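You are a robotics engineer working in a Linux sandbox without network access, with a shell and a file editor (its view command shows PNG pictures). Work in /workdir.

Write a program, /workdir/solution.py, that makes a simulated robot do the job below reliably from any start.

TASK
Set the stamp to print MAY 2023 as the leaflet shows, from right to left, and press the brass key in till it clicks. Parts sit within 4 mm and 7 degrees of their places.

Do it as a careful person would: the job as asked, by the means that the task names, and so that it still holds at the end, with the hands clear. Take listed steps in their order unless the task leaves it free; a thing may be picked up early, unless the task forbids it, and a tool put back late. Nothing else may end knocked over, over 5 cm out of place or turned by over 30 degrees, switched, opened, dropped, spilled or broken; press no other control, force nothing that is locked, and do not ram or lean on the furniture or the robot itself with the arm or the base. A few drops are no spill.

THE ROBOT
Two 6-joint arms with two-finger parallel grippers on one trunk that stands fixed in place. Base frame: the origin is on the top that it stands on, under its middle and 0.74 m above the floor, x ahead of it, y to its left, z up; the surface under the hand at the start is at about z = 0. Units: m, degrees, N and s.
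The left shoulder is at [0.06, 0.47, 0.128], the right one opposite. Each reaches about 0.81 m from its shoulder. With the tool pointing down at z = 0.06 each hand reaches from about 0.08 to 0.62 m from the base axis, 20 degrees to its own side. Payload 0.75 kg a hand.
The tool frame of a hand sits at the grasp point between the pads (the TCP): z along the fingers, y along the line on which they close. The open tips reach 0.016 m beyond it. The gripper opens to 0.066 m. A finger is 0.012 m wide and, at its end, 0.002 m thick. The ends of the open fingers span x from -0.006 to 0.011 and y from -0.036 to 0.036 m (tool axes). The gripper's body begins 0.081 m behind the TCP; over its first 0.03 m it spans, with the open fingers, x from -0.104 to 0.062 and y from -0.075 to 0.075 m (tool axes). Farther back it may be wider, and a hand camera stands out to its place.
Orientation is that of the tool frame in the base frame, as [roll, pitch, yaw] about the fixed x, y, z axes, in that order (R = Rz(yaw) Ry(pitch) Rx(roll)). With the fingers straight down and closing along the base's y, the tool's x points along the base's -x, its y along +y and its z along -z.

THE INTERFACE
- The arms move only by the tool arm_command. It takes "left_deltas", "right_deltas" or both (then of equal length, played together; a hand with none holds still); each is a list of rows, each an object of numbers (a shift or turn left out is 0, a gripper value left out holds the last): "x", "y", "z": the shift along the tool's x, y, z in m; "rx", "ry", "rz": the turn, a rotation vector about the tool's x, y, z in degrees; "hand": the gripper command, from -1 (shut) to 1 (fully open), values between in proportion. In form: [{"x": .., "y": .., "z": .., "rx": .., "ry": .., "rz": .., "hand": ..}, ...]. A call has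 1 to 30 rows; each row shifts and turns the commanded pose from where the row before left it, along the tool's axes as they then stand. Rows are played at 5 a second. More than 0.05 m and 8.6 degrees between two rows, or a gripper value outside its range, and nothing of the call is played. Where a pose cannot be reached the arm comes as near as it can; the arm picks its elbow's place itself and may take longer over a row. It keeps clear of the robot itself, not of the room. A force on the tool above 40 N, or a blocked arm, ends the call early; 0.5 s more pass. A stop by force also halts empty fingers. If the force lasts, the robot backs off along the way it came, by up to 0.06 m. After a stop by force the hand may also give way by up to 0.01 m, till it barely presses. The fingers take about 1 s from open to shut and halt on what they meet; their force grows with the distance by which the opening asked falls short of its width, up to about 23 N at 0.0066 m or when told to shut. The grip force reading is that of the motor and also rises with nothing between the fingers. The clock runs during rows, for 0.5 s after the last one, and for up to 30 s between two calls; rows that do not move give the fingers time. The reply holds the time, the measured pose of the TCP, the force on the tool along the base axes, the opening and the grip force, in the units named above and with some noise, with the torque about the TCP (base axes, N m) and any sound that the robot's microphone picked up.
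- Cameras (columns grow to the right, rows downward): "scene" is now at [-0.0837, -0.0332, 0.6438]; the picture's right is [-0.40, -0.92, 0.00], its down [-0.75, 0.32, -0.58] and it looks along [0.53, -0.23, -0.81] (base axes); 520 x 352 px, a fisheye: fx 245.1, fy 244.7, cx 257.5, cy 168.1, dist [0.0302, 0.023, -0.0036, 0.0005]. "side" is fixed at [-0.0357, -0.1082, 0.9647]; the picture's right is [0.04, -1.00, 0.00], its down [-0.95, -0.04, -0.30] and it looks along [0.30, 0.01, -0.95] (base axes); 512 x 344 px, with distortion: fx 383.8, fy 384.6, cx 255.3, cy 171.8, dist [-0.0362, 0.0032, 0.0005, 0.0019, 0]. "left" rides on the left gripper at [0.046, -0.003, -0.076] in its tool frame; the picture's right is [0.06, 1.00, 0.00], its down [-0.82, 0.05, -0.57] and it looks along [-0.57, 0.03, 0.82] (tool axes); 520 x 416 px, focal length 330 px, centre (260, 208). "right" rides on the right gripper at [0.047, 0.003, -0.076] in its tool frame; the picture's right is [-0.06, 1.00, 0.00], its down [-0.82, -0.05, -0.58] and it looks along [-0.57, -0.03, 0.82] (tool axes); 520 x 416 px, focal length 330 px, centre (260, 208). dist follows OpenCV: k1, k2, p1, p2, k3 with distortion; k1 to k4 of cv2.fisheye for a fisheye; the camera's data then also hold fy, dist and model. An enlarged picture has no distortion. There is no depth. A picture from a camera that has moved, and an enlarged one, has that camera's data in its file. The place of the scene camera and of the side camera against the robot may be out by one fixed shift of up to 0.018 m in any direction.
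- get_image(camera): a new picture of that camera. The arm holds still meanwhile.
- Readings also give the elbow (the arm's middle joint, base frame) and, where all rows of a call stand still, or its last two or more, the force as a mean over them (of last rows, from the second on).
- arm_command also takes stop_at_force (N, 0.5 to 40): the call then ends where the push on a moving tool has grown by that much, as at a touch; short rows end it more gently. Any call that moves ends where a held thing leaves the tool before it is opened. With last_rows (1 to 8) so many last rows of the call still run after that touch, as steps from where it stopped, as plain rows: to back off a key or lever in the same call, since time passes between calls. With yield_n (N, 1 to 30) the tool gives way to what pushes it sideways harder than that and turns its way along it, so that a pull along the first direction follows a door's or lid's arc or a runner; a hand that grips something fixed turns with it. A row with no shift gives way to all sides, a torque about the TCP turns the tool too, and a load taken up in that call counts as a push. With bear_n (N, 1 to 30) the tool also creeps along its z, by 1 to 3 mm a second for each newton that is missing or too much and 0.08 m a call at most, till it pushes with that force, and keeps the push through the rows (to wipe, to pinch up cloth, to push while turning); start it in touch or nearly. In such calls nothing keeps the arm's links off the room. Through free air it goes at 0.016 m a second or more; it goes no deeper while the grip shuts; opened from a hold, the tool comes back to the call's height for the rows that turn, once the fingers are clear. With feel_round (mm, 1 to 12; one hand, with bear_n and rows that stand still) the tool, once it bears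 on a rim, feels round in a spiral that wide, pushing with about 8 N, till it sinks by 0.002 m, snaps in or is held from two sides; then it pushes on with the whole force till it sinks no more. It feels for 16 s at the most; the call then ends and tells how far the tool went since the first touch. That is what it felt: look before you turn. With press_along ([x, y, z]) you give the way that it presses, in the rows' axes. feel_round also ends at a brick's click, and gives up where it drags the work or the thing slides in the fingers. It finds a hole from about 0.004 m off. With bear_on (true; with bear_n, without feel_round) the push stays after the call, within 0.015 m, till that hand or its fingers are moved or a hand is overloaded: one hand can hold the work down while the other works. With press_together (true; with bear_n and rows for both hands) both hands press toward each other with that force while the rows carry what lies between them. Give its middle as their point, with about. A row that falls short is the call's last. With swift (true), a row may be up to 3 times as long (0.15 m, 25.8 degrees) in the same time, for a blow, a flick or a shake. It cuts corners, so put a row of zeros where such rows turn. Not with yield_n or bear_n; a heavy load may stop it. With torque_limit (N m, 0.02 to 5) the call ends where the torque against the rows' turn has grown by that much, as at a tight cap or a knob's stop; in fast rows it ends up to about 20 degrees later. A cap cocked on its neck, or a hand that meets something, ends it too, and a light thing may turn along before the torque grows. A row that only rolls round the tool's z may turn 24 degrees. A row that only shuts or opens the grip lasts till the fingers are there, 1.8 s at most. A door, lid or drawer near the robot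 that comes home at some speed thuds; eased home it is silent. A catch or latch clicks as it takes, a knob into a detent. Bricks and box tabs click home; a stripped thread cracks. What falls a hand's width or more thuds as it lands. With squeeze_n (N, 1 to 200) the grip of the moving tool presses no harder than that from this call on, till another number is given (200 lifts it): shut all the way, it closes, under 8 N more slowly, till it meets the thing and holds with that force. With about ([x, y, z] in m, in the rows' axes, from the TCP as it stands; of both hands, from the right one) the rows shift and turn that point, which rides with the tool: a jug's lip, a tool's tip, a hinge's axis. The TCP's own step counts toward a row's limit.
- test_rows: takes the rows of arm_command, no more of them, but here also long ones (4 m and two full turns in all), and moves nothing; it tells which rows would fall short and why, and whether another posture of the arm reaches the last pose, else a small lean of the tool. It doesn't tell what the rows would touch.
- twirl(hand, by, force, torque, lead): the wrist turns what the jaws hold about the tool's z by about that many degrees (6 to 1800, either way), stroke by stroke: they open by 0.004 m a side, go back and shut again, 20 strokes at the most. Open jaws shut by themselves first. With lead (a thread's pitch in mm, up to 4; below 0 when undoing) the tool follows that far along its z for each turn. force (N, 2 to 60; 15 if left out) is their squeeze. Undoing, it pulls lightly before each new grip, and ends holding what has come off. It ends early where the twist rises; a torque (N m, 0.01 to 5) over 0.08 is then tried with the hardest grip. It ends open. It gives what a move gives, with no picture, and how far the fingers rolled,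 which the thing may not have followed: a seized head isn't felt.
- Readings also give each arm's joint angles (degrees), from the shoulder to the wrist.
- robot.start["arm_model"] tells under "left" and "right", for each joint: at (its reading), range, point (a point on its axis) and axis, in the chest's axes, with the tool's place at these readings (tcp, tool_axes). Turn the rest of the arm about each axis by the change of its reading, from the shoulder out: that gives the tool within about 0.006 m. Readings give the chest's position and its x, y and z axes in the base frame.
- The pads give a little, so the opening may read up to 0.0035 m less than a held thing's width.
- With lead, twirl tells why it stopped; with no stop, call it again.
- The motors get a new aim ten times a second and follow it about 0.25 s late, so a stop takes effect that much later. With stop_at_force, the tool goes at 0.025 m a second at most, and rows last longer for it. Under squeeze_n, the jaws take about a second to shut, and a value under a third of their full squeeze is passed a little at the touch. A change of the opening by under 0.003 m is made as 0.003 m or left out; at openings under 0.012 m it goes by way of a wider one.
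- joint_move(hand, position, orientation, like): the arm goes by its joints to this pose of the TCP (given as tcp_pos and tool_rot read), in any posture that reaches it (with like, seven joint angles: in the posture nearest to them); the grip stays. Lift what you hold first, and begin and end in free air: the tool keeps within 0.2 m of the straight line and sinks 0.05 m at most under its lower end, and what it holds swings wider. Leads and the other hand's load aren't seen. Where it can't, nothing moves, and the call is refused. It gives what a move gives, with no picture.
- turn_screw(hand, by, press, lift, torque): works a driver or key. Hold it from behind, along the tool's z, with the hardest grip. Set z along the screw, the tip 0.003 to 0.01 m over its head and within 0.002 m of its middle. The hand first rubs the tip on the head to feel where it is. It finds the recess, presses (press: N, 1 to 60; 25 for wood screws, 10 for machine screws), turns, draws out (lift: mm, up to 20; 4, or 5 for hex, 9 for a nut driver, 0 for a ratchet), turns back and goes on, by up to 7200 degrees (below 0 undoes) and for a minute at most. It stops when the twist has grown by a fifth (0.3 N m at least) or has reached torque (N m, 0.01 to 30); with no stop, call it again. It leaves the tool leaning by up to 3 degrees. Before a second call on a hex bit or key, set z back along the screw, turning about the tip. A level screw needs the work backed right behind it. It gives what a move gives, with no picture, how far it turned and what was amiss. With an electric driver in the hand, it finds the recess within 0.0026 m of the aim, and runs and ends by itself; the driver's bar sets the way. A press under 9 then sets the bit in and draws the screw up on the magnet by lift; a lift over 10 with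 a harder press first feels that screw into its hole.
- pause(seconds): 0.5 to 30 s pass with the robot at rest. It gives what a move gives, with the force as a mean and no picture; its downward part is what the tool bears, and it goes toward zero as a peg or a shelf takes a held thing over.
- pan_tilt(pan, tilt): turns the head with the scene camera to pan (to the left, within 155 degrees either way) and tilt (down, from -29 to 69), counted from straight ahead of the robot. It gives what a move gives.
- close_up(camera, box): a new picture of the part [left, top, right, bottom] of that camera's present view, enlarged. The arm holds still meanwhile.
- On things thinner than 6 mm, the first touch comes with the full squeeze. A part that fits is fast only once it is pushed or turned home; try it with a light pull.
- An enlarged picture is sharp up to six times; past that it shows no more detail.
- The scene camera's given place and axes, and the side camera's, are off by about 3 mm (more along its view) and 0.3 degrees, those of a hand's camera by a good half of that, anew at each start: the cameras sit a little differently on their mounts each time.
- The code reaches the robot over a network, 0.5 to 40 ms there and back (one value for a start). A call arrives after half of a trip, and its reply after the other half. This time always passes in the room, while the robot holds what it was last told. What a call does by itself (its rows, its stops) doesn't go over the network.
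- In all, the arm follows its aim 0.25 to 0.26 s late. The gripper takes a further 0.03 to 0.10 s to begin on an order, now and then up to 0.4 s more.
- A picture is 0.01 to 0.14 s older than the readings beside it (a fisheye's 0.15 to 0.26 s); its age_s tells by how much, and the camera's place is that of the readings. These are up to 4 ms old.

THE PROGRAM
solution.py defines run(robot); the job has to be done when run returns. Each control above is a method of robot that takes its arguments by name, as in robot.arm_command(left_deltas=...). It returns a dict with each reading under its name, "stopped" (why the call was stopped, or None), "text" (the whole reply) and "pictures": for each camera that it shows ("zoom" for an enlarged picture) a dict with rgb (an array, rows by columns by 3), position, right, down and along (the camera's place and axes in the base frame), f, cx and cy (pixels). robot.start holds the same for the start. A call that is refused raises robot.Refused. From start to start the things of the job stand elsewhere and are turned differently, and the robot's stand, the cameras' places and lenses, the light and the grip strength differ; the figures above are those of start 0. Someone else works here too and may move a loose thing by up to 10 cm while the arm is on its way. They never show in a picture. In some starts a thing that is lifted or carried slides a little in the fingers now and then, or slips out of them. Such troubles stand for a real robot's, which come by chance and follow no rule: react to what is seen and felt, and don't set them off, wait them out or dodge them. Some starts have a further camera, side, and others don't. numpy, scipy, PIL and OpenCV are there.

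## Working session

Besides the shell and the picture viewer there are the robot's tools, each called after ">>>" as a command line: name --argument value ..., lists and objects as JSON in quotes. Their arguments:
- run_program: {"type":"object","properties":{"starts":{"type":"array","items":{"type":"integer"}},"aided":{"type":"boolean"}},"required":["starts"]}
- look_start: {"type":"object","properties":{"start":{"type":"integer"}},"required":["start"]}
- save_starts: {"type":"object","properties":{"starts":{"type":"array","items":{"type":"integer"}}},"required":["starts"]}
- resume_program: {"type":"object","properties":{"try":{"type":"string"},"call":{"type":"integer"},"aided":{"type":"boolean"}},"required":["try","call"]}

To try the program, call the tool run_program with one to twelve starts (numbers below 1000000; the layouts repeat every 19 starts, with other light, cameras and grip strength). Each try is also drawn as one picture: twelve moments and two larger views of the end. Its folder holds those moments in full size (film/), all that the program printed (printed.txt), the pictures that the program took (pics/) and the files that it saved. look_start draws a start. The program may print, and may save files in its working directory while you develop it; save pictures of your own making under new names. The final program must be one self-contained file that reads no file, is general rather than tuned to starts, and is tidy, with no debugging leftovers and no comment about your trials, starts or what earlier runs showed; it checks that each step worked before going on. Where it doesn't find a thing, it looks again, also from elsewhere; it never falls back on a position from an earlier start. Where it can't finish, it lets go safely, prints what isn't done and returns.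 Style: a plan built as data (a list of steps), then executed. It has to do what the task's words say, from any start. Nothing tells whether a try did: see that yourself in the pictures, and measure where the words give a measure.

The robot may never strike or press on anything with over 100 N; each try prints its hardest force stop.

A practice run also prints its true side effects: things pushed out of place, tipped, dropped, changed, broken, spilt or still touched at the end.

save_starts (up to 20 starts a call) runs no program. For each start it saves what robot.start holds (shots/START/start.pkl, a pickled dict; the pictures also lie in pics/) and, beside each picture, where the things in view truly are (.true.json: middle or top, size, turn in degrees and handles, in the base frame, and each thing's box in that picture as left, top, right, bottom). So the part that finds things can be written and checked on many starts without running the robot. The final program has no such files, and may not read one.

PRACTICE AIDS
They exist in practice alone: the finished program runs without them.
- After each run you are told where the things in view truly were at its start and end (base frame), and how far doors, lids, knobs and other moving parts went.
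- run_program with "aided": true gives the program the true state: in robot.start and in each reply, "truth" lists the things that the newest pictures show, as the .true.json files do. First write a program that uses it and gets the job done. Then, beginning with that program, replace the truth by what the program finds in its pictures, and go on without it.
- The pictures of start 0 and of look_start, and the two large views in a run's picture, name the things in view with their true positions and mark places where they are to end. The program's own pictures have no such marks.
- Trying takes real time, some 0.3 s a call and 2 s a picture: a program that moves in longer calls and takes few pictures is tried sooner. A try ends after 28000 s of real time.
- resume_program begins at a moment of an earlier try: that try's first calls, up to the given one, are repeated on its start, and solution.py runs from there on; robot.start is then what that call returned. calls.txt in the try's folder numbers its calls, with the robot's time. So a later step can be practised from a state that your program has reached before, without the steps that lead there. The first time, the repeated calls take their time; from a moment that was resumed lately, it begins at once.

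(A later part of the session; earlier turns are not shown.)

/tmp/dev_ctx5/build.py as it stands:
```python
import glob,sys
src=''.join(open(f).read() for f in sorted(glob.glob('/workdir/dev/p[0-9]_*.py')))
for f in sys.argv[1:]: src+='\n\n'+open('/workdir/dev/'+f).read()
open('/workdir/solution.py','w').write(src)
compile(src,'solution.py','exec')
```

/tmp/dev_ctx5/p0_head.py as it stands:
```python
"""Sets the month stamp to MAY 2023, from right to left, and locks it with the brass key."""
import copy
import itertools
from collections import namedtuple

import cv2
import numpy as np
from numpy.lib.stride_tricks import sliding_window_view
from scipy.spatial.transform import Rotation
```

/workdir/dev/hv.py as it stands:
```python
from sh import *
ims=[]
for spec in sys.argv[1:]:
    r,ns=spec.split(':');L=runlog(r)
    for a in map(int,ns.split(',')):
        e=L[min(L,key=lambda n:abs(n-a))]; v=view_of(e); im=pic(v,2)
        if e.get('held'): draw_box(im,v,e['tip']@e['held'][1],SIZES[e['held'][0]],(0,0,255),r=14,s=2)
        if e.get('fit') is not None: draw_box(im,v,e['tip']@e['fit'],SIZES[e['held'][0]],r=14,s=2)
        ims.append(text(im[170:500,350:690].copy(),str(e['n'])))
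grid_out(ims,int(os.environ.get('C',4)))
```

```bash
cd /workdir/runs; grep -v "locate\|settle" 029_start43/dbg.txt | awk '/#59[7-9]\]/{f=1} f' | grep -v "held" | cut -c1-150 | head -50;  cd ../dev; python3 hv.py 029_start43:538,548,570,580,587,597 029_start33:335,347
```

```text
[775s #611]   lower 2 [ 1.2  2.9 12.   0.8 -0.3 -0.4] F [ 6.1  9.7 15.8]
[807s #634]   lower 6 [ 0.3 -0.6  1.1 -0.  -0.1  0.3] F [1.9 1.7 2.2]
[813s #641] inspect right key -> key 0.61 up [ 0.  0. -1.] [89.  -0.7 24.5] moved [-1.  -0.7 -0. ] {} ERR [ 0.  -0.7 -0.5] tilt 180 yaw -180.0
[829s #651]   shut right 0.0187 32.8
[850s #665]   lower 3 [ 0.9  1.8 11.8  0.6 -0.3 -0.1] F [ 0.7  2.2 10.6]
[867s #679]   lower 3 [ 0.6  2.1 13.4  0.9 -0.4 -0.1] F [ 2.4  6.8 14.8]
[886s #692]   lower 2 [ 0.4  1.2 14.7  0.6 -0.3  0.1] F [ 3.3  9.  12.3]
[929s #717]   lower 3 [ 0.2  1.9 10.3  0.7 -0.4  0. ] F [ 2.9  6.6 14.1]
[946s #730]   lower 3 [ 1.2  2.2 10.1  0.8 -0.4  0.2] F [ 3.5  6.3 13.4]
[961s #744]   lower 3 [ 0.5  2.3 10.5  0.9 -0.3  0. ] F [ 4.9  8.4 14.7]
[978s #758]   lower 3 [ 0.5  1.6 10.8  0.7 -0.3  0. ] F [ 1.7  2.3 11.8]
[1005s #776]   lower 6 [-0.5  0.5 -0.1 -0.  -0.   0.1] F [0.3 0.7 2.7]
[1012s #783] inspect right key -> key 0.64 up [-0.  0. -1.] [89.   1.2 24.5] moved [-1.   1.2 -0. ] {} ERR [ 1.   0.2 -0.5] tilt 180 yaw 178.0
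[1032s #800]   shut right 0.0187 33.2
[1051s #815]   lower 3 [ 0.8  1.4 12.4  0.8 -0.4 -0. ] F [ 0.9  2.8 14.8]
[1064s #828]   lower 2 [ 0.1  1.1 12.8  0.5 -0.  -0. ] F [ 2.1  6.3 15.3]
[1084s #844]   lower 3 [ 0.9  2.4 12.5  0.6 -0.5 -0.1] F [ 3.2  6.  14.4]
[1106s #860]   lower 2 [-0.1  1.4 13.7  0.5 -0.2  0.1] F [ 0.6  5.2 12.7]
[1155s #888]   lower 4 [ 0.3  0.4  7.6  0.4 -0.2 -0. ] F [0.  0.9 7.4]
[1174s #901]   lower 2 [ 1.2  1.2 13.5  0.6 -0.3  0.1] F [1.8 3.  8.9]
[1193s #917]   lower 2 [ 0.9  3.1 13.   0.8 -0.4  0. ] F [ 4.1  8.6 15.4]
[1223s #937]   lower 8 [ 1.5  1.   1.5  0.4 -0.4 -0.2] F [ 3.   4.  15.9]
[1235s #944] inspect right key -> key 0.61 up [-0. -0. -1.] [90.9  0.8 24.5] moved [ 0.9  0.8 -0. ] {} ERR [-0.1 -0.2 -0.5] tilt 180 yaw -165.0
[1246s #953]   shut right 0.0187 32.5
[1250s #957] RESYNC
[1254s #967] survey key(115,-66|0.49) U(-30,235|1.17) 4(30,236|0.89) N(30,-180|1.19) J(90,-180|0.81) spacer(198,221|0.32)
[1290s #972] inspect right key -> key 0.3 up [ 0.  0. -1.] [115.4 -66.2  24.5] moved [ 0.2 -0.5  0. ] {'3': -0.36, '2': -0.39} ERR [-0.6 -0.2  0.5] ti
[1300s #981]   shut right 0.0199 32.9
[1316s #992]   shut right 0.0129 32.8
[1337s #1007]   lower 6 [ 0.1 -0.4 -0.4 -0.1 -0.2 -0.1] F [0.6 1.3 3.6]
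[1353s #1015] inspect right key -> key 0.71 up [ 0. -0. -1.] [  -0.4 -130.2   24.5] moved [-0.4 -0.2 -0. ] {} ERR [-0.4 -0.2 -0.5] tilt 180 yaw 74.0
[1368s #1024]   shut right 0.0187 33.3
[1384s #1038]   lower 2 [ 0.3  1.2 12.5  0.6 -0.2  0. ] F [ 1.9  4.1 11.9]
[1397s #1051]   lower 2 [ 1.   2.8 12.7  1.1 -0.4  0.1] F [ 4.4 11.  17.7]
[1414s #1064]   lower 2 [ 0.3  1.5 13.5  0.8 -0.3 -0. ] F [-1.6 -3.8  9.5]
[1433s #1079]   lower 2 [-0.   1.5 13.5  0.5 -0.3 -0. ] F [ 2.6  6.5 13. ]
[1451s #1096]   lower 2 [-0.   1.1 14.8  0.7 -0.3 -0.1] F [-1.2 -1.1 12.1]
[1470s #1112]   lower 2 [ 2.   3.5 15.1  0.9 -0.4 -0.2] F [ 5.2  9.5 15.9]
[1485s #1124]   lower 2 [ 1.2  1.5 15.   0.7 -0.3  0. ] F [ 3.1  5.9 15.9]
[1521s #1148]   lower 6 [-0.5 -0.3  0.6  0.1 -0.1 -0.1] F [2.1 2.4 3.2]
[1528s #1155] inspect right key -> key 0.65 up [ 0. -0. -1.] [89.8 -1.1 24.5] moved [-0.2 -1.1 -0. ] {} ERR [ 0.8 -0.1 -0.5] tilt 180 yaw 45.0
[1538s #1164]   shut right 0.0187 33.0
[1556s #1177]   lower 2 [ 0.8  2.  12.2  0.8 -0.4  0.1] F [ 6.5 11.8 13.4]
[1575s #1194]   lower 3 [ 1.4  3.  13.7  1.  -0.5 -0. ] F [ 4.8 10.4 17.8]
[1596s #1212]   lower 3 [ 0.8  2.2 14.2  1.  -0.5 -0.1] F [ 5.1  8.9 16.6]
[1630s #1239]   lower 4 [ 1.5  2.1  8.   0.7 -0.5  0.1] F [ 2.   2.1 12.8]
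[1649s #1252]   lower 3 [ 1.2  2.3 10.5  0.9 -0.5  0.2] F [ 4.7  7.8 16.4]
[1664s #1266]   lower 3 [ 1.6  2.5 10.9  0.8 -0.4  0. ] F [ 5.2  8.1 14.2]
[1682s #1280]   lower 3 [ 0.1  1.  11.   0.5 -0.2  0.1] F [1.7 3.6 9.9]
[1703s #1297]   lower 6 [ 0.4 -0.7 -1.1 -0.2  0.  -0. ] F [-1.8 -1.8  1.9]
```

View /tmp/m.png

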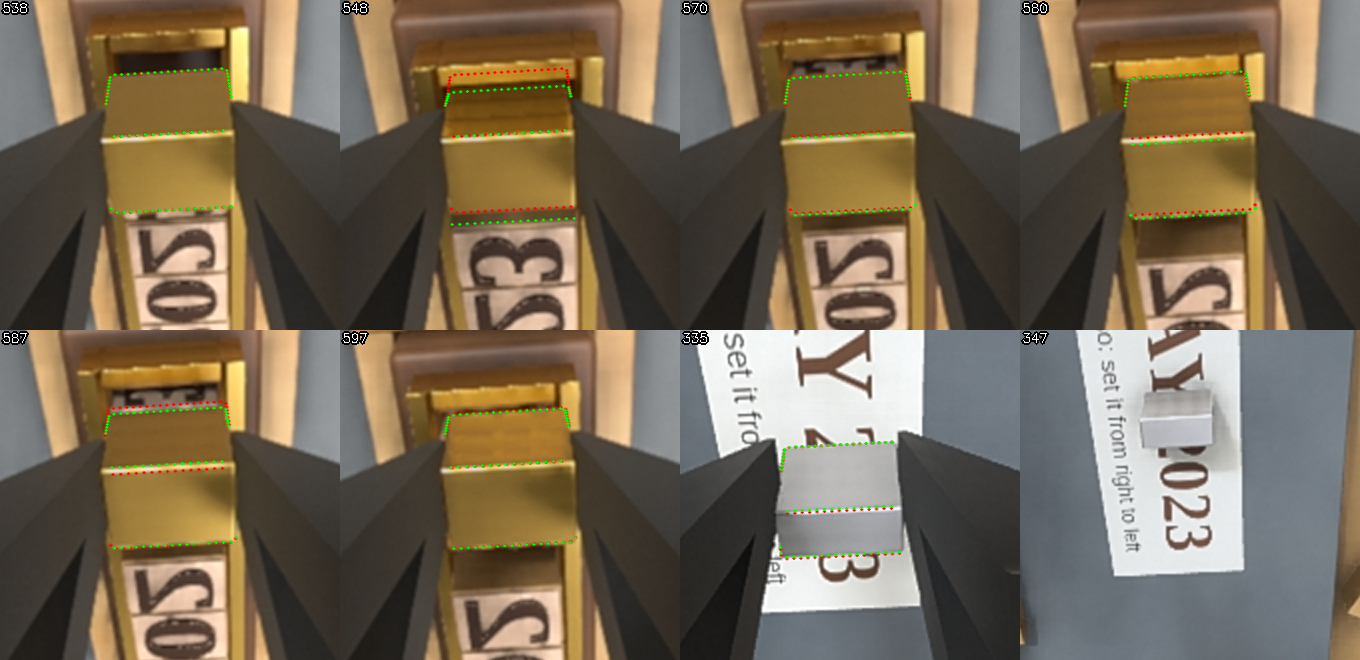

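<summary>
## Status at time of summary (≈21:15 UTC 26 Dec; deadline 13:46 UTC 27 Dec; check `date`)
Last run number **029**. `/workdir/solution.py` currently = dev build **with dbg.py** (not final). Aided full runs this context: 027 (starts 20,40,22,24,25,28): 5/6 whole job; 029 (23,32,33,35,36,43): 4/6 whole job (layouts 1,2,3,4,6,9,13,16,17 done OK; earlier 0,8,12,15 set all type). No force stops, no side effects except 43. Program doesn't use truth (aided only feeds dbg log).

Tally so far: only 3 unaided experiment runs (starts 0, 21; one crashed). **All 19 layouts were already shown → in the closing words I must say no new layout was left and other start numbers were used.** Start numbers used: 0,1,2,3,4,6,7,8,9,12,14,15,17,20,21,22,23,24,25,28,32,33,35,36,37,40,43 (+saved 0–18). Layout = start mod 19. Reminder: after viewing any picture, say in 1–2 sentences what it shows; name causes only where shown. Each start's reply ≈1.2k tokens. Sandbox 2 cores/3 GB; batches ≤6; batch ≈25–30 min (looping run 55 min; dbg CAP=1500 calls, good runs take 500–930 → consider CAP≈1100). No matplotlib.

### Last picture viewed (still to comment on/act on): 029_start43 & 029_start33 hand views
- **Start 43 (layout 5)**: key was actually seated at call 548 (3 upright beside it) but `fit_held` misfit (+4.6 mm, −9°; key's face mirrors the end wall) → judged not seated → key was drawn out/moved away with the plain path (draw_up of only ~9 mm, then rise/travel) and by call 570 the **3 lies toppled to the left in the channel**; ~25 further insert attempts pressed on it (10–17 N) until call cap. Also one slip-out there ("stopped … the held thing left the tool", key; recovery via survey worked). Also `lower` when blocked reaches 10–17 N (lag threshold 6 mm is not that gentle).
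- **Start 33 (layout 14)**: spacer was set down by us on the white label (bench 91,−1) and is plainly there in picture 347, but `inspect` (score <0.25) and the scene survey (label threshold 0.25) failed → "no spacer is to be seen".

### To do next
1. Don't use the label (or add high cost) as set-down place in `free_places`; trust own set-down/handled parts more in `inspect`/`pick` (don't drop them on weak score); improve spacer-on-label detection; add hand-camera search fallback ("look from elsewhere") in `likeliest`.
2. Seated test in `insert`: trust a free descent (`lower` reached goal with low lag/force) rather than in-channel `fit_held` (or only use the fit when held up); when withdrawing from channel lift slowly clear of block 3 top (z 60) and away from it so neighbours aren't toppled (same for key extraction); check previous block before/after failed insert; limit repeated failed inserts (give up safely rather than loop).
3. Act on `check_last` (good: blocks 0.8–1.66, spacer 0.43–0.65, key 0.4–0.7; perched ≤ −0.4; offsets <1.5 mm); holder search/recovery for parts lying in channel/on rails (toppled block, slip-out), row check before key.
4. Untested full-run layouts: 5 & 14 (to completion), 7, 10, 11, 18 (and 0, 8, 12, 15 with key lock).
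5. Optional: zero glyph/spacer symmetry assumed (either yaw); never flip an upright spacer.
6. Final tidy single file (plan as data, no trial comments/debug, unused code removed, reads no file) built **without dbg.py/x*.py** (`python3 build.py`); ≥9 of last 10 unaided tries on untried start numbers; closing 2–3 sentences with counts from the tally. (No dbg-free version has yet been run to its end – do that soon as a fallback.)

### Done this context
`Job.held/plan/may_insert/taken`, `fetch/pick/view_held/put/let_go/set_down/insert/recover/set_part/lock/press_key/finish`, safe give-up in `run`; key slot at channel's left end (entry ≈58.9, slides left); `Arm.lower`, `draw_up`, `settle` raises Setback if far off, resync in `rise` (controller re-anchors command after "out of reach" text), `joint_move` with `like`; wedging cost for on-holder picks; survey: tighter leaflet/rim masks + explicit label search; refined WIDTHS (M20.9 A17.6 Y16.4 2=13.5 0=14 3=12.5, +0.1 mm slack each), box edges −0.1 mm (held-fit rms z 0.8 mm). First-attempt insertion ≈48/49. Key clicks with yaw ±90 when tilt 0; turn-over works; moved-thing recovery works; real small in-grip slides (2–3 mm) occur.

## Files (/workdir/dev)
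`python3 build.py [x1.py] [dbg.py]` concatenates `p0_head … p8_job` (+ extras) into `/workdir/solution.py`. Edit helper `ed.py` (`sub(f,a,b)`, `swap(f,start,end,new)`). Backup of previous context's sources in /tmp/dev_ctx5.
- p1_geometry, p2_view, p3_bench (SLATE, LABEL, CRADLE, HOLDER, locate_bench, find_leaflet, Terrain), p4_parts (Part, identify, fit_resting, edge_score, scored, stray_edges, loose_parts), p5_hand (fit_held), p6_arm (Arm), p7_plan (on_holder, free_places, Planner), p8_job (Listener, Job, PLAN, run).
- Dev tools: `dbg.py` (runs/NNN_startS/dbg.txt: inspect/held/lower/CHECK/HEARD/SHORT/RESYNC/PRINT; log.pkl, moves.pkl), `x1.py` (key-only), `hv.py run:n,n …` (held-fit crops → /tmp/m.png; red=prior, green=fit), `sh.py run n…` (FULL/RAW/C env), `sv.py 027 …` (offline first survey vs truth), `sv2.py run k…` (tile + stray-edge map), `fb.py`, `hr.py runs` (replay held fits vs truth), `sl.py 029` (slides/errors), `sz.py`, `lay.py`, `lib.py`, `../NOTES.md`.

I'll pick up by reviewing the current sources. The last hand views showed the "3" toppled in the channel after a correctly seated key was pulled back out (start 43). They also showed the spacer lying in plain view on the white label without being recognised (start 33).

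```bash
cd /workdir/dev; wc -l p*.py dbg.py build.py; cat p0_head.py p1_geometry.py p2_view.py
```

```text
   10 p0_head.py
  113 p1_geometry.py
  161 p2_view.py
  171 p3_bench.py
  357 p4_parts.py
   85 p5_hand.py
  291 p6_arm.py
  168 p7_plan.py
  436 p8_job.py
   67 dbg.py
    5 build.py
 1864 total
"""Sets the month stamp to MAY 2023, from right to left, and locks it with the brass key."""
import contextlib
import copy
import itertools
from collections import namedtuple

import cv2
import numpy as np
from numpy.lib.stride_tricks import sliding_window_view
from scipy.spatial.transform import Rotation
# ---------------------------------------------------------------- geometry

MM = 0.001
DEG = np.pi / 180
X, Y, Z = np.eye(3)
inverse = np.linalg.inv


def pose(place=(0, 0, 0), axes=None):
    T = np.eye(4)
    T[:3, 3] = place
    if axes is not None:
        T[:3, :3] = axes
    return T


def turn(vector):
    return cv2.Rodrigues(np.array(vector, float))[0]


def turn_vector(R):
    return Rotation.from_matrix(R).as_rotvec()


def spin(axis, angles):
    """Poses turned about the x, y or z axis (0, 1 or 2), one for each angle."""
    T = np.tile(np.eye(4), np.shape(angles) + (1, 1))
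    i, j = (axis + 1) % 3, (axis + 2) % 3
    T[..., i, i] = T[..., j, j] = np.cos(angles)
    T[..., j, i], T[..., i, j] = np.sin(angles), -np.sin(angles)
    return T


def carry(T, points):
    """Points of the frame T (or of each of many) in the outer frame."""
    turned = np.asarray(points) @ np.swapaxes(T[..., :3, :3], -1, -2)
    return turned + (T[:3, 3] if T.ndim == 2 else T[..., None, :3, 3])


def shifted(T, by):
    return pose(by) @ T


def nudged(T, twist):
    """T shifted, and turned about its own origin, along the outer axes."""
    return pose(T[:3, 3] + twist[:3], turn(twist[3:]) @ T[:3, :3])


def twist_between(A, B):
    """The twist that nudges A to B."""
    return np.r_[B[:3, 3] - A[:3, 3], turn_vector(B[:3, :3] @ A[:3, :3].T)]


def unit(v):
    return v / np.maximum(np.linalg.norm(v, axis=-1, keepdims=True), 1e-12)


def lever(offset):
    """Takes a twist about one point to the same twist about a point at this offset."""
    A = np.eye(6)
    A[:3, 3:] = np.cross(np.eye(3), offset).T
    return A


def spread(mm, degrees):
    """Covariance of a twist from its standard deviations."""
    return np.diag(np.r_[np.ones(3) * mm * MM, np.ones(3) * degrees * DEG] ** 2)


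def penalty(value, least, ample):
    """A cost that is 0 from ample upward, 1 at least and endless below that."""
    return np.where(value < least, np.inf, np.maximum((ample - value) / (ample - least), 0) ** 2)


class Box:
    def __init__(self, T, size):
        self.T, self.half = T, np.array(size, float) / 2

    def moved(self, T):
        return Box(T @ self.T, 2 * self.half)

    def distance(self, points):
        """Signed distance of points from the box."""
        d = np.abs(carry(inverse(self.T), points)) - self.half
        return np.linalg.norm(np.maximum(d, 0), axis=-1) + np.minimum(d.max(-1), 0)

    def crossing(self, starts, ends, grow=0.0):
        """At which fractions of the way from starts to ends a line enters and leaves the box."""
        back = inverse(self.T)
        origin = carry(back, starts)
        rays = carry(back, ends) - origin
        rays[np.abs(rays) < 1e-9] = 1e-9
        a, b = (-self.half - grow - origin) / rays, (self.half + grow - origin) / rays
        return np.minimum(a, b).max(-1), np.maximum(a, b).min(-1)

    def hides(self, eye, points):
        """Which points lie behind or in the box, seen from the eye."""
        enter, leave = self.crossing(eye, points, -0.4 * MM)
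        return (enter < leave) & (enter < 1) & (leave > 0)

    def height_over(self, ground):
        """The height of the box's top over points of the table, or 0 beside it."""
        enter, leave = self.crossing(ground, ground + Z)
        return np.where(enter < leave, leave, 0)

    def corners(self):
        return carry(self.T, np.array(list(itertools.product((-1, 1), repeat=3))) * self.half)


def slab(x, y, z, T=np.eye(4)):
    """The box that spans these ranges (in mm) of the frame T."""
    span = np.array([x, y, z], float) * MM
    return Box(T @ pose(span.mean(1)), np.abs(span[:, 1] - span[:, 0]))


# ---------------------------------------------------------------- pictures and edge fitting

ANY, WARMER, BRIGHTER = 0, 1, 2     # what lies on an edge's inner side, if that is known
FAINT = 0.04        # the contrast of an edge that just shows
Edges = namedtuple("Edges", "points along kind")
Fit = namedtuple("Fit", "T information support")


def edges_of(segments, step):
    """Samples segments (start, end, kind); the inner side is on the left, seen from outside."""
    points, along, kind = [], [], []
    for a, b, k in segments:
        n = max(2, round(np.linalg.norm(b - a) / step))
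        points.append(a + ((np.arange(n) + 0.7) / (n + 0.4))[:, None] * (b - a))
        along.append(np.tile(unit(b - a), (n, 1)))
        kind.append(np.full(n, k))
    return Edges(np.vstack(points), np.vstack(along), np.concatenate(kind))


def only(edges, keep):
    return Edges(*(a[keep] for a in edges))


class View:
    """A picture without distortion, and the pose T of its camera."""

    def __init__(self, picture, T=None):
        self.rgb = np.asarray(picture["rgb"])
        self.f = picture["f"]
        self.centre = np.array([picture["cx"], picture["cy"]]) - 0.5
        self.size = np.array(self.rgb.shape[1::-1])
        self.T = camera_pose(picture) if T is None else T
        self.log = np.log(cv2.GaussianBlur(self.rgb.astype(np.float32), (0, 0), 0.9) + 25)
        self.blind = np.zeros(self.rgb.shape[:2], np.uint8)

    @property
    def eye(self):
        return self.T[:3, 3]

    def around(self, point, radius, step):
        """The part of the picture round a point, at this many metres per pixel."""
        patch = copy.copy(self)
        zoom = self.depth(point) / self.f / step
        patch.size = np.full(2, 2 * round(radius / step) + 1)
        corner = self.project(point) * zoom - patch.size // 2
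        patch.f, patch.centre = self.f * zoom, self.centre * zoom - corner

        def cut(image, **border):
            return cv2.warpAffine(image, np.c_[np.eye(2) * zoom, -corner], patch.size, **border)
        patch.log = cut(cv2.GaussianBlur(self.log, (0, 0), 0.5 / zoom), borderMode=cv2.BORDER_REPLICATE)
        patch.blind = cut(self.blind, borderValue=1)
        return patch

    def depth(self, points):
        return (np.asarray(points) - self.eye) @ self.T[:3, 2]

    def project(self, points):
        c = (np.asarray(points) - self.eye) @ self.T[:3, :3]
        return c[..., :2] / np.maximum(c[..., 2:], 1e-3) * self.f + self.centre

    def on_level(self, pixels, z):
        """Where the rays of these pixels meet the height z."""
        c = (np.asarray(pixels, float) - self.centre) / self.f
        rays = c @ self.T[:3, :2].T + self.T[:3, 2]
        return self.eye + rays * ((z - self.eye[2]) / np.minimum(rays[..., 2:], -1e-3))

    def shows(self, pixels, border=3):
        inside = ((pixels >= border) & (pixels < self.size - 1 - border)).all(-1)
        at = np.clip(np.round(pixels), 0, self.size - 1).astype(int)
        return inside & (self.blind[at[..., 1], at[..., 0]] == 0)

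    def sample(self, pixels, image=None):
        grid = np.asarray(pixels, np.float32)
        image = self.log if image is None else image
        flat = grid.reshape(-1, grid.shape[-2], 2)
        values = cv2.remap(image, flat, None, cv2.INTER_LINEAR, borderMode=cv2.BORDER_REPLICATE)
        return values.reshape(grid.shape[:-1] + image.shape[2:])

    def trace(self, T, edges, screens=()):
        """The edges of a thing at T that show: the edges, their places, pixels and inward normals."""
        points = carry(T, edges.points)
        pixels = self.project(points)
        keep = self.shows(pixels) & (self.depth(points) > 0.02)
        for box in screens:
            keep[keep] = ~box.hides(self.eye, points[keep])
        edges, points, pixels = only(edges, keep), points[keep], pixels[keep]
        d = unit(self.project(points + 1e-4 * edges.along @ T[:3, :3].T) - pixels)
        return edges, points, pixels, np.stack([d[:, 1], -d[:, 0]], 1)

    def contrast(self, pixels, normals, kind, offsets):
        """Edge strength across each normal, at these offsets from its pixel."""
        at = pixels[:, None] + offsets[:, None] * normals[:, None]
        step = self.sample(at + normals[:, None]) - self.sample(at - normals[:, None])
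        choices = [np.linalg.norm(step, axis=-1) / 1.7, step[..., 0] - step[..., 2], step.mean(-1)]
        return np.maximum(np.choose(kind[:, None], choices), 0)

    def nearest_edges(self, pixels, normals, kind, reach):
        """Offset and strength of the best edge along each normal; near ones are favoured."""
        step = max(0.5, reach / 20)
        offsets = np.arange(-reach - step, reach + 1.5 * step, step)
        g = self.contrast(pixels, normals, kind, offsets)
        a, b, c = g[:, :-2], g[:, 1:-1], g[:, 2:]
        merit = np.where((b >= a) & (b > c), np.sqrt(b), 0) * np.exp(-(offsets[1:-1] / reach) ** 2)
        at = np.arange(len(g)), merit.argmax(1)
        a, b, c = a[at], b[at], c[at]
        offset = offsets[1:-1][at[1]] + 0.5 * step * np.clip((a - c) / np.minimum(a - 2 * b + c, -1e-6), -1, 1)
        return offset, np.where(merit[at] > 0, b, 0)


def camera_pose(picture):
    axes = np.array([picture["right"], picture["down"], picture["along"]]).T
    return pose(picture["position"], Rotation.from_matrix(axes).as_matrix())


def align(views, T, model, covariance, reaches, expected=None):
    """Moves a thing from the pose T until its edges lie on those in the pictures.

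    model(view, T) gives its edges and what may hide them; covariance is that of its expected pose, as a twist.
    """
    expected, prior = T if expected is None else expected, inverse(covariance)
    information, support = np.zeros((6, 6)), 0.0
    for reach in reaches:
        rows, misses, weights = [], [], []
        for view in views:
            edges, points, pixels, normals = view.trace(T, *model(view, T))
            if len(points) == 0:
                continue
            offset, strength = view.nearest_edges(pixels, normals, edges.kind, reach)
            slant = ((pixels - view.centre) * normals).sum(1) / view.f
            g = np.c_[normals, -slant] @ view.T[:3, :3].T * (view.f / view.depth(points))[:, None]
            rows.append(np.c_[g, np.cross(points - T[:3, 3], g)])
            misses.append(offset)
            weights.append(np.clip(strength / FAINT - 0.5, 0, 1))
        if not rows:
            break
        J, miss, weight = np.vstack(rows), np.concatenate(misses), np.concatenate(weights)
        scale, twist = max(0.6, reach / 4), np.zeros(6)
        for width in (3 * scale, 2 * scale, scale, scale, scale):
            w = weight / (1 + ((miss - J @ twist) / width) ** 2) ** 2 / (2 * scale) ** 2
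            information = (J.T * w) @ J
            twist = np.linalg.solve(information + prior, (J.T * w) @ miss - prior @ twist_between(expected, T))
        support = np.mean(weight * (np.abs(miss - J @ twist) < 2 * scale))
        T = nudged(T, twist)
    return Fit(T, information, support)


def best_shift(view, T, model, reach):
    """The shift in the picture, up to reach pixels, at which a thing's edges match best."""
    edges, _, pixels, normals = view.trace(T, *model(view, T))
    if len(pixels) == 0:
        return np.zeros(2)
    offsets = np.arange(-1.5 * reach, 1.5 * reach + 1)
    g = np.minimum(view.contrast(pixels, normals, edges.kind, offsets), 0.2)
    g = cv2.GaussianBlur(g, (0, 1), max(1.0, reach / 15))
    steps = np.linspace(-reach, reach, 41)
    shifts = np.stack(np.meshgrid(steps, steps), -1).reshape(-1, 2)
    at = np.round(normals @ shifts.T - offsets[0]).astype(int)
    score = np.take_along_axis(g, at, 1).sum(0) * (1 - 0.1 * (shifts ** 2).sum(1) / reach ** 2)
    return shifts[score.argmax()]
```

```bash
cd /workdir/dev; cat p3_bench.py
```

```text
# ---------------------------------------------------------------- the slate and the holder
# The bench frame has its origin on the table under the holder's middle, x away from the robot, y to the left.

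SLATE = slab((-80, 140), (-270, 270), (0, 14))
LABEL = slab((62.5, 108), (-60.4, 60.4), (14, 14.2))
CRADLE = slab((-27.6, 27.6), (-83.7, 83.7), (14, 21.8))
SLATE_TOP, FLOOR, RAIL_TOP = 14 * MM, 34 * MM, 45 * MM
CHANNEL_END = 66.95 * MM
LEAFLET_LEAN = 27 * DEG
HOLDER = [slab((-19, 19), (-75, 75), (14, 34)),
          *(slab((s * 11, s * 14.7), (-71.4, 71.4), (34, 45)) for s in (1, -1)),
          *(slab((-12, 12), (s * 68, s * 71.4), (34, 45)) for s in (1, -1))]


def rim(box, side, kind):
    """The segments round a box's top (side 1) or foot (side -1)."""
    corners = carry(box.T, np.array([[-1, -1, side], [1, -1, side], [1, 1, side], [-1, 1, side]]) * box.half)
    return [(corners[i], corners[(i + 1) % 4], kind) for i in range(4)]


def outline(box, eye):
    """The segments round a flat box as the eye sees it."""
    return [foot if np.cross(top[1] - top[0], eye - top[0])[2] < 0 else top
            for top, foot in zip(rim(box, 1, WARMER), rim(box, -1, WARMER))]


def slate_segments(eye):
    return [(b, a, kind) for a, b, kind in outline(SLATE, eye)] + rim(LABEL, 1, BRIGHTER) + outline(CRADLE, eye)


def rail_segments():
    return rim(slab((-14.7, 14.7), (-71.4, 71.4), (44, 45)), 1, ANY) + rim(slab((-11.3, 11.3), (-68.4, 68.4), (44, 45)), 1, ANY)


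def bench_model(screens=(), rails=False):
    def model(view, T):
        segments = slate_segments(carry(inverse(T), view.eye)) + (rail_segments() if rails else [])
        return edges_of(segments, 4 * MM), [box.moved(T) for box in HOLDER + list(screens)]
    return model


def short_edges(view, T, model):
    """Those edges of the bench that tell where it lies along its length, and what may hide them."""
    edges, screens = model(view, T)
    return only(edges, np.abs(edges.along[:, 0]) > 0.5), screens


def short_match(view, T, edges, screens):
    """The share of the short edges that the picture bears out; a handful of points counts little."""
    shown, _, pixels, normals = view.trace(T, edges, screens)
    if len(pixels) == 0:
        return 0.0
    contrast = view.contrast(pixels, normals, shown.kind, np.array([-1.0, 0, 1])).max(1)
    return np.minimum(contrast / (3 * FAINT), 1).sum() / (len(pixels) + 4)


def locate_bench(view, covariance, screens):
    """The pose of the bench in a hand's picture that expects it at the origin."""
    doubt = np.diag(lever(view.eye) @ covariance @ lever(view.eye).T)
    blur = view.f * np.sqrt(doubt[:3].sum() / 0.2 ** 2 + doubt[3:].sum())
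    coarse, fine, origin = bench_model(screens), bench_model(screens, rails=True), np.eye(4)
    best = Fit(origin, np.zeros((6, 6)), 0.0)
    if blur < 5:
        best = align([view], align([view], origin, coarse, covariance, [8, 5]).T, fine, covariance, [3, 2, 2], origin)
    lead = 0.2 if best.support > 0.3 else 0
    starts = itertools.product((0, -15 * MM, 15 * MM), (0, -4 * DEG, 4 * DEG)) if blur > 15 else [(0, 0)]
    for nearer, roll in starts:
        if best.support > 0.8 - lead:
            break
        T = view.T @ pose(-nearer * Z) @ spin(2, roll) @ inverse(view.T)
        across, down = best_shift(view, T, coarse, min(2 * blur + 20, 70)) / view.f
        T = view.T @ pose(axes=turn([-down, across, 0])) @ inverse(view.T) @ T
        T = align([view], T, coarse, covariance, [16, 10, 6, 4]).T
        short, play = short_edges(view, T, fine), 3 * MM + 4 * np.sqrt(covariance[1, 1])
        slides = [T @ pose(y * Y) for y in np.arange(-play, play, 0.75 * MM)]
        fit = align([view], max(slides, key=lambda T: short_match(view, T, *short)), fine, covariance, [3, 2, 2], origin)
        fit = fit._replace(support=min(fit.support, short_match(view, fit.T, *short)))
        if fit.support > best.support + lead:
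            best = fit
    return best


def level_of(place):
    """Height of what a loose thing lies on at this place."""
    return np.where((np.abs(place[..., :2] - SLATE.T[:2, 3]) < SLATE.half[:2]).all(-1), SLATE_TOP, 0.0)


def grid(xs, ys, z):
    return np.stack(np.broadcast_arrays(xs[:, None], ys[None], z), -1)


def find_slate(view):
    """The rough pose of the bench frame, from the grey patch on the wooden table."""
    step = 4 * MM
    xs, ys = np.arange(-0.1, 0.7, step), np.arange(-0.7, 0.7, step)
    colour = view.sample(view.project(grid(xs, ys, SLATE_TOP)))
    grey = np.clip((0.25 - colour[..., 0] + colour[..., 2]) / 0.15, -1, 1)
    span = np.arange(-80, 81) * step
    best = []
    for yaw in np.arange(-30, 31, 2) * DEG:
        d = SLATE.distance(carry(spin(2, -yaw), grid(span, span, 0)) + SLATE.T[:3, 3])
        pattern = ((d < 0) * 1.0 - 3 * ((d > 0) & (d < 0.025))).astype(np.float32)
        _, score, _, (j, i) = cv2.minMaxLoc(cv2.filter2D(grey, -1, pattern))
        best.append((score, xs[i], ys[j], yaw))
    _, x, y, yaw = max(best)
    return pose([x, y, 0]) @ spin(2, yaw) @ pose(-SLATE.T[:3, 3] * [1, 1, 0])


def slate_tint(view):
    """The colour of the slate in a picture, less its brightness, or None where too little of it shows."""
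    points = grid(np.arange(-70, 135, 8) * MM, np.arange(-260, 265, 8) * MM, SLATE_TOP)
    pixels = view.project(points)
    clear = view.shows(pixels) & (CRADLE.distance(points) > 0.03) & (LABEL.distance(points) > 0.005)
    if clear.sum() < 150:
        return None
    colours = view.sample(pixels)[clear]
    return np.median(colours - colours.mean(1, keepdims=True), 0)


def find_leaflet(view):
    """The leaning leaflet as a box, from the line along which its white foot meets the table; or None."""
    xs, ys = np.arange(0.135, 0.4, 2 * MM), np.arange(-0.45, 0.45, 4 * MM)
    colour = view.sample(view.project(grid(xs, ys, 0.0)))
    slate = np.median(view.sample(view.project(grid(xs - 0.2, ys[50:-50], SLATE_TOP))).mean(-1))
    white = (colour[..., 0] - colour[..., 2] < 0.28) & (colour.mean(-1) > slate + 0.15)
    white = cv2.morphologyEx(np.uint8(white), cv2.MORPH_OPEN, np.ones((2, 5)))
    x, y = xs[white.argmax(0)][white.any(0)], ys[white.any(0)]
    lines = [(np.abs(x - k * y - at) < 3 * MM, k, at) for k in np.arange(-0.4, 0.4, 0.01) for at in xs]
    on, slope, at = max(lines, key=lambda line: line[0].sum() * (0.6 - line[2]))
    if on.sum() < 40:
        return None
    ends = np.percentile(y[on], [3, 97])
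    foot = pose([at + slope * ends.mean(), ends.mean(), 0]) @ spin(2, -np.arctan(slope))
    half = (np.ptp(ends) / 2 + 0.025) / MM
    return slab((-2, 300), (-half, half), (0, 330), foot @ spin(1, LEAFLET_LEAN))


def robot_boxes(base):
    """The camera mast and the feet of the arms, for a base frame at this pose."""
    boxes = [slab((-42, 42), (-40, 40), (0, 60), base), slab((-60, 32), (-28, 28), (0, 450), base @ spin(1, -11 * DEG))]
    for (x, y), radius, height in [((0, 0), 56, 20), *((foot, *step) for foot in ((0.06, 0.47), (0.06, -0.47))
                                                       for step in ((104, 25), (68, 170)))]:
        boxes += [slab((-radius, radius), (-0.42 * radius, 0.42 * radius), (0, height),
                       base @ pose([x, y, 0]) @ spin(2, yaw)) for yaw in np.arange(4) * np.pi / 4]
    return boxes


class Terrain:
    """The heights of things on the table, widened by a margin, within the room that the arms may use."""
    STEP, MARGIN = 4 * MM, 3

    def __init__(self, boxes, base):
        self.corner = base[:2, 3] - [0.1, 0.6]
        ground = grid(self.corner[0] + np.arange(0, 0.9, self.STEP), self.corner[1] + np.arange(0, 1.2, self.STEP), 0)
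        heights = np.zeros(ground.shape[:2], np.float32)
        for box in boxes:
            (i, j), (k, l) = self.cells(box.corners()).min(0), self.cells(box.corners()).max(0) + 1
            heights[i:k, j:l] = np.maximum(heights[i:k, j:l], box.height_over(ground[i:k, j:l]))
        heights[[0, -1]] = heights[:, [0, -1]] = 1
        self.heights = cv2.dilate(heights, cv2.getStructuringElement(cv2.MORPH_ELLIPSE, (2 * self.MARGIN + 1,) * 2))

    def cells(self, points):
        return np.clip(np.round((points[..., :2] - self.corner) / self.STEP), 0, [224, 299]).astype(int)

    def headroom(self, tips, points):
        """How far these points of the hand stay above everything, for each pose of its tip."""
        points = carry(tips, points)
        cells = self.cells(points)
        return (points[..., 2] - self.heights[cells[..., 0], cells[..., 1]]).min(-1)
```

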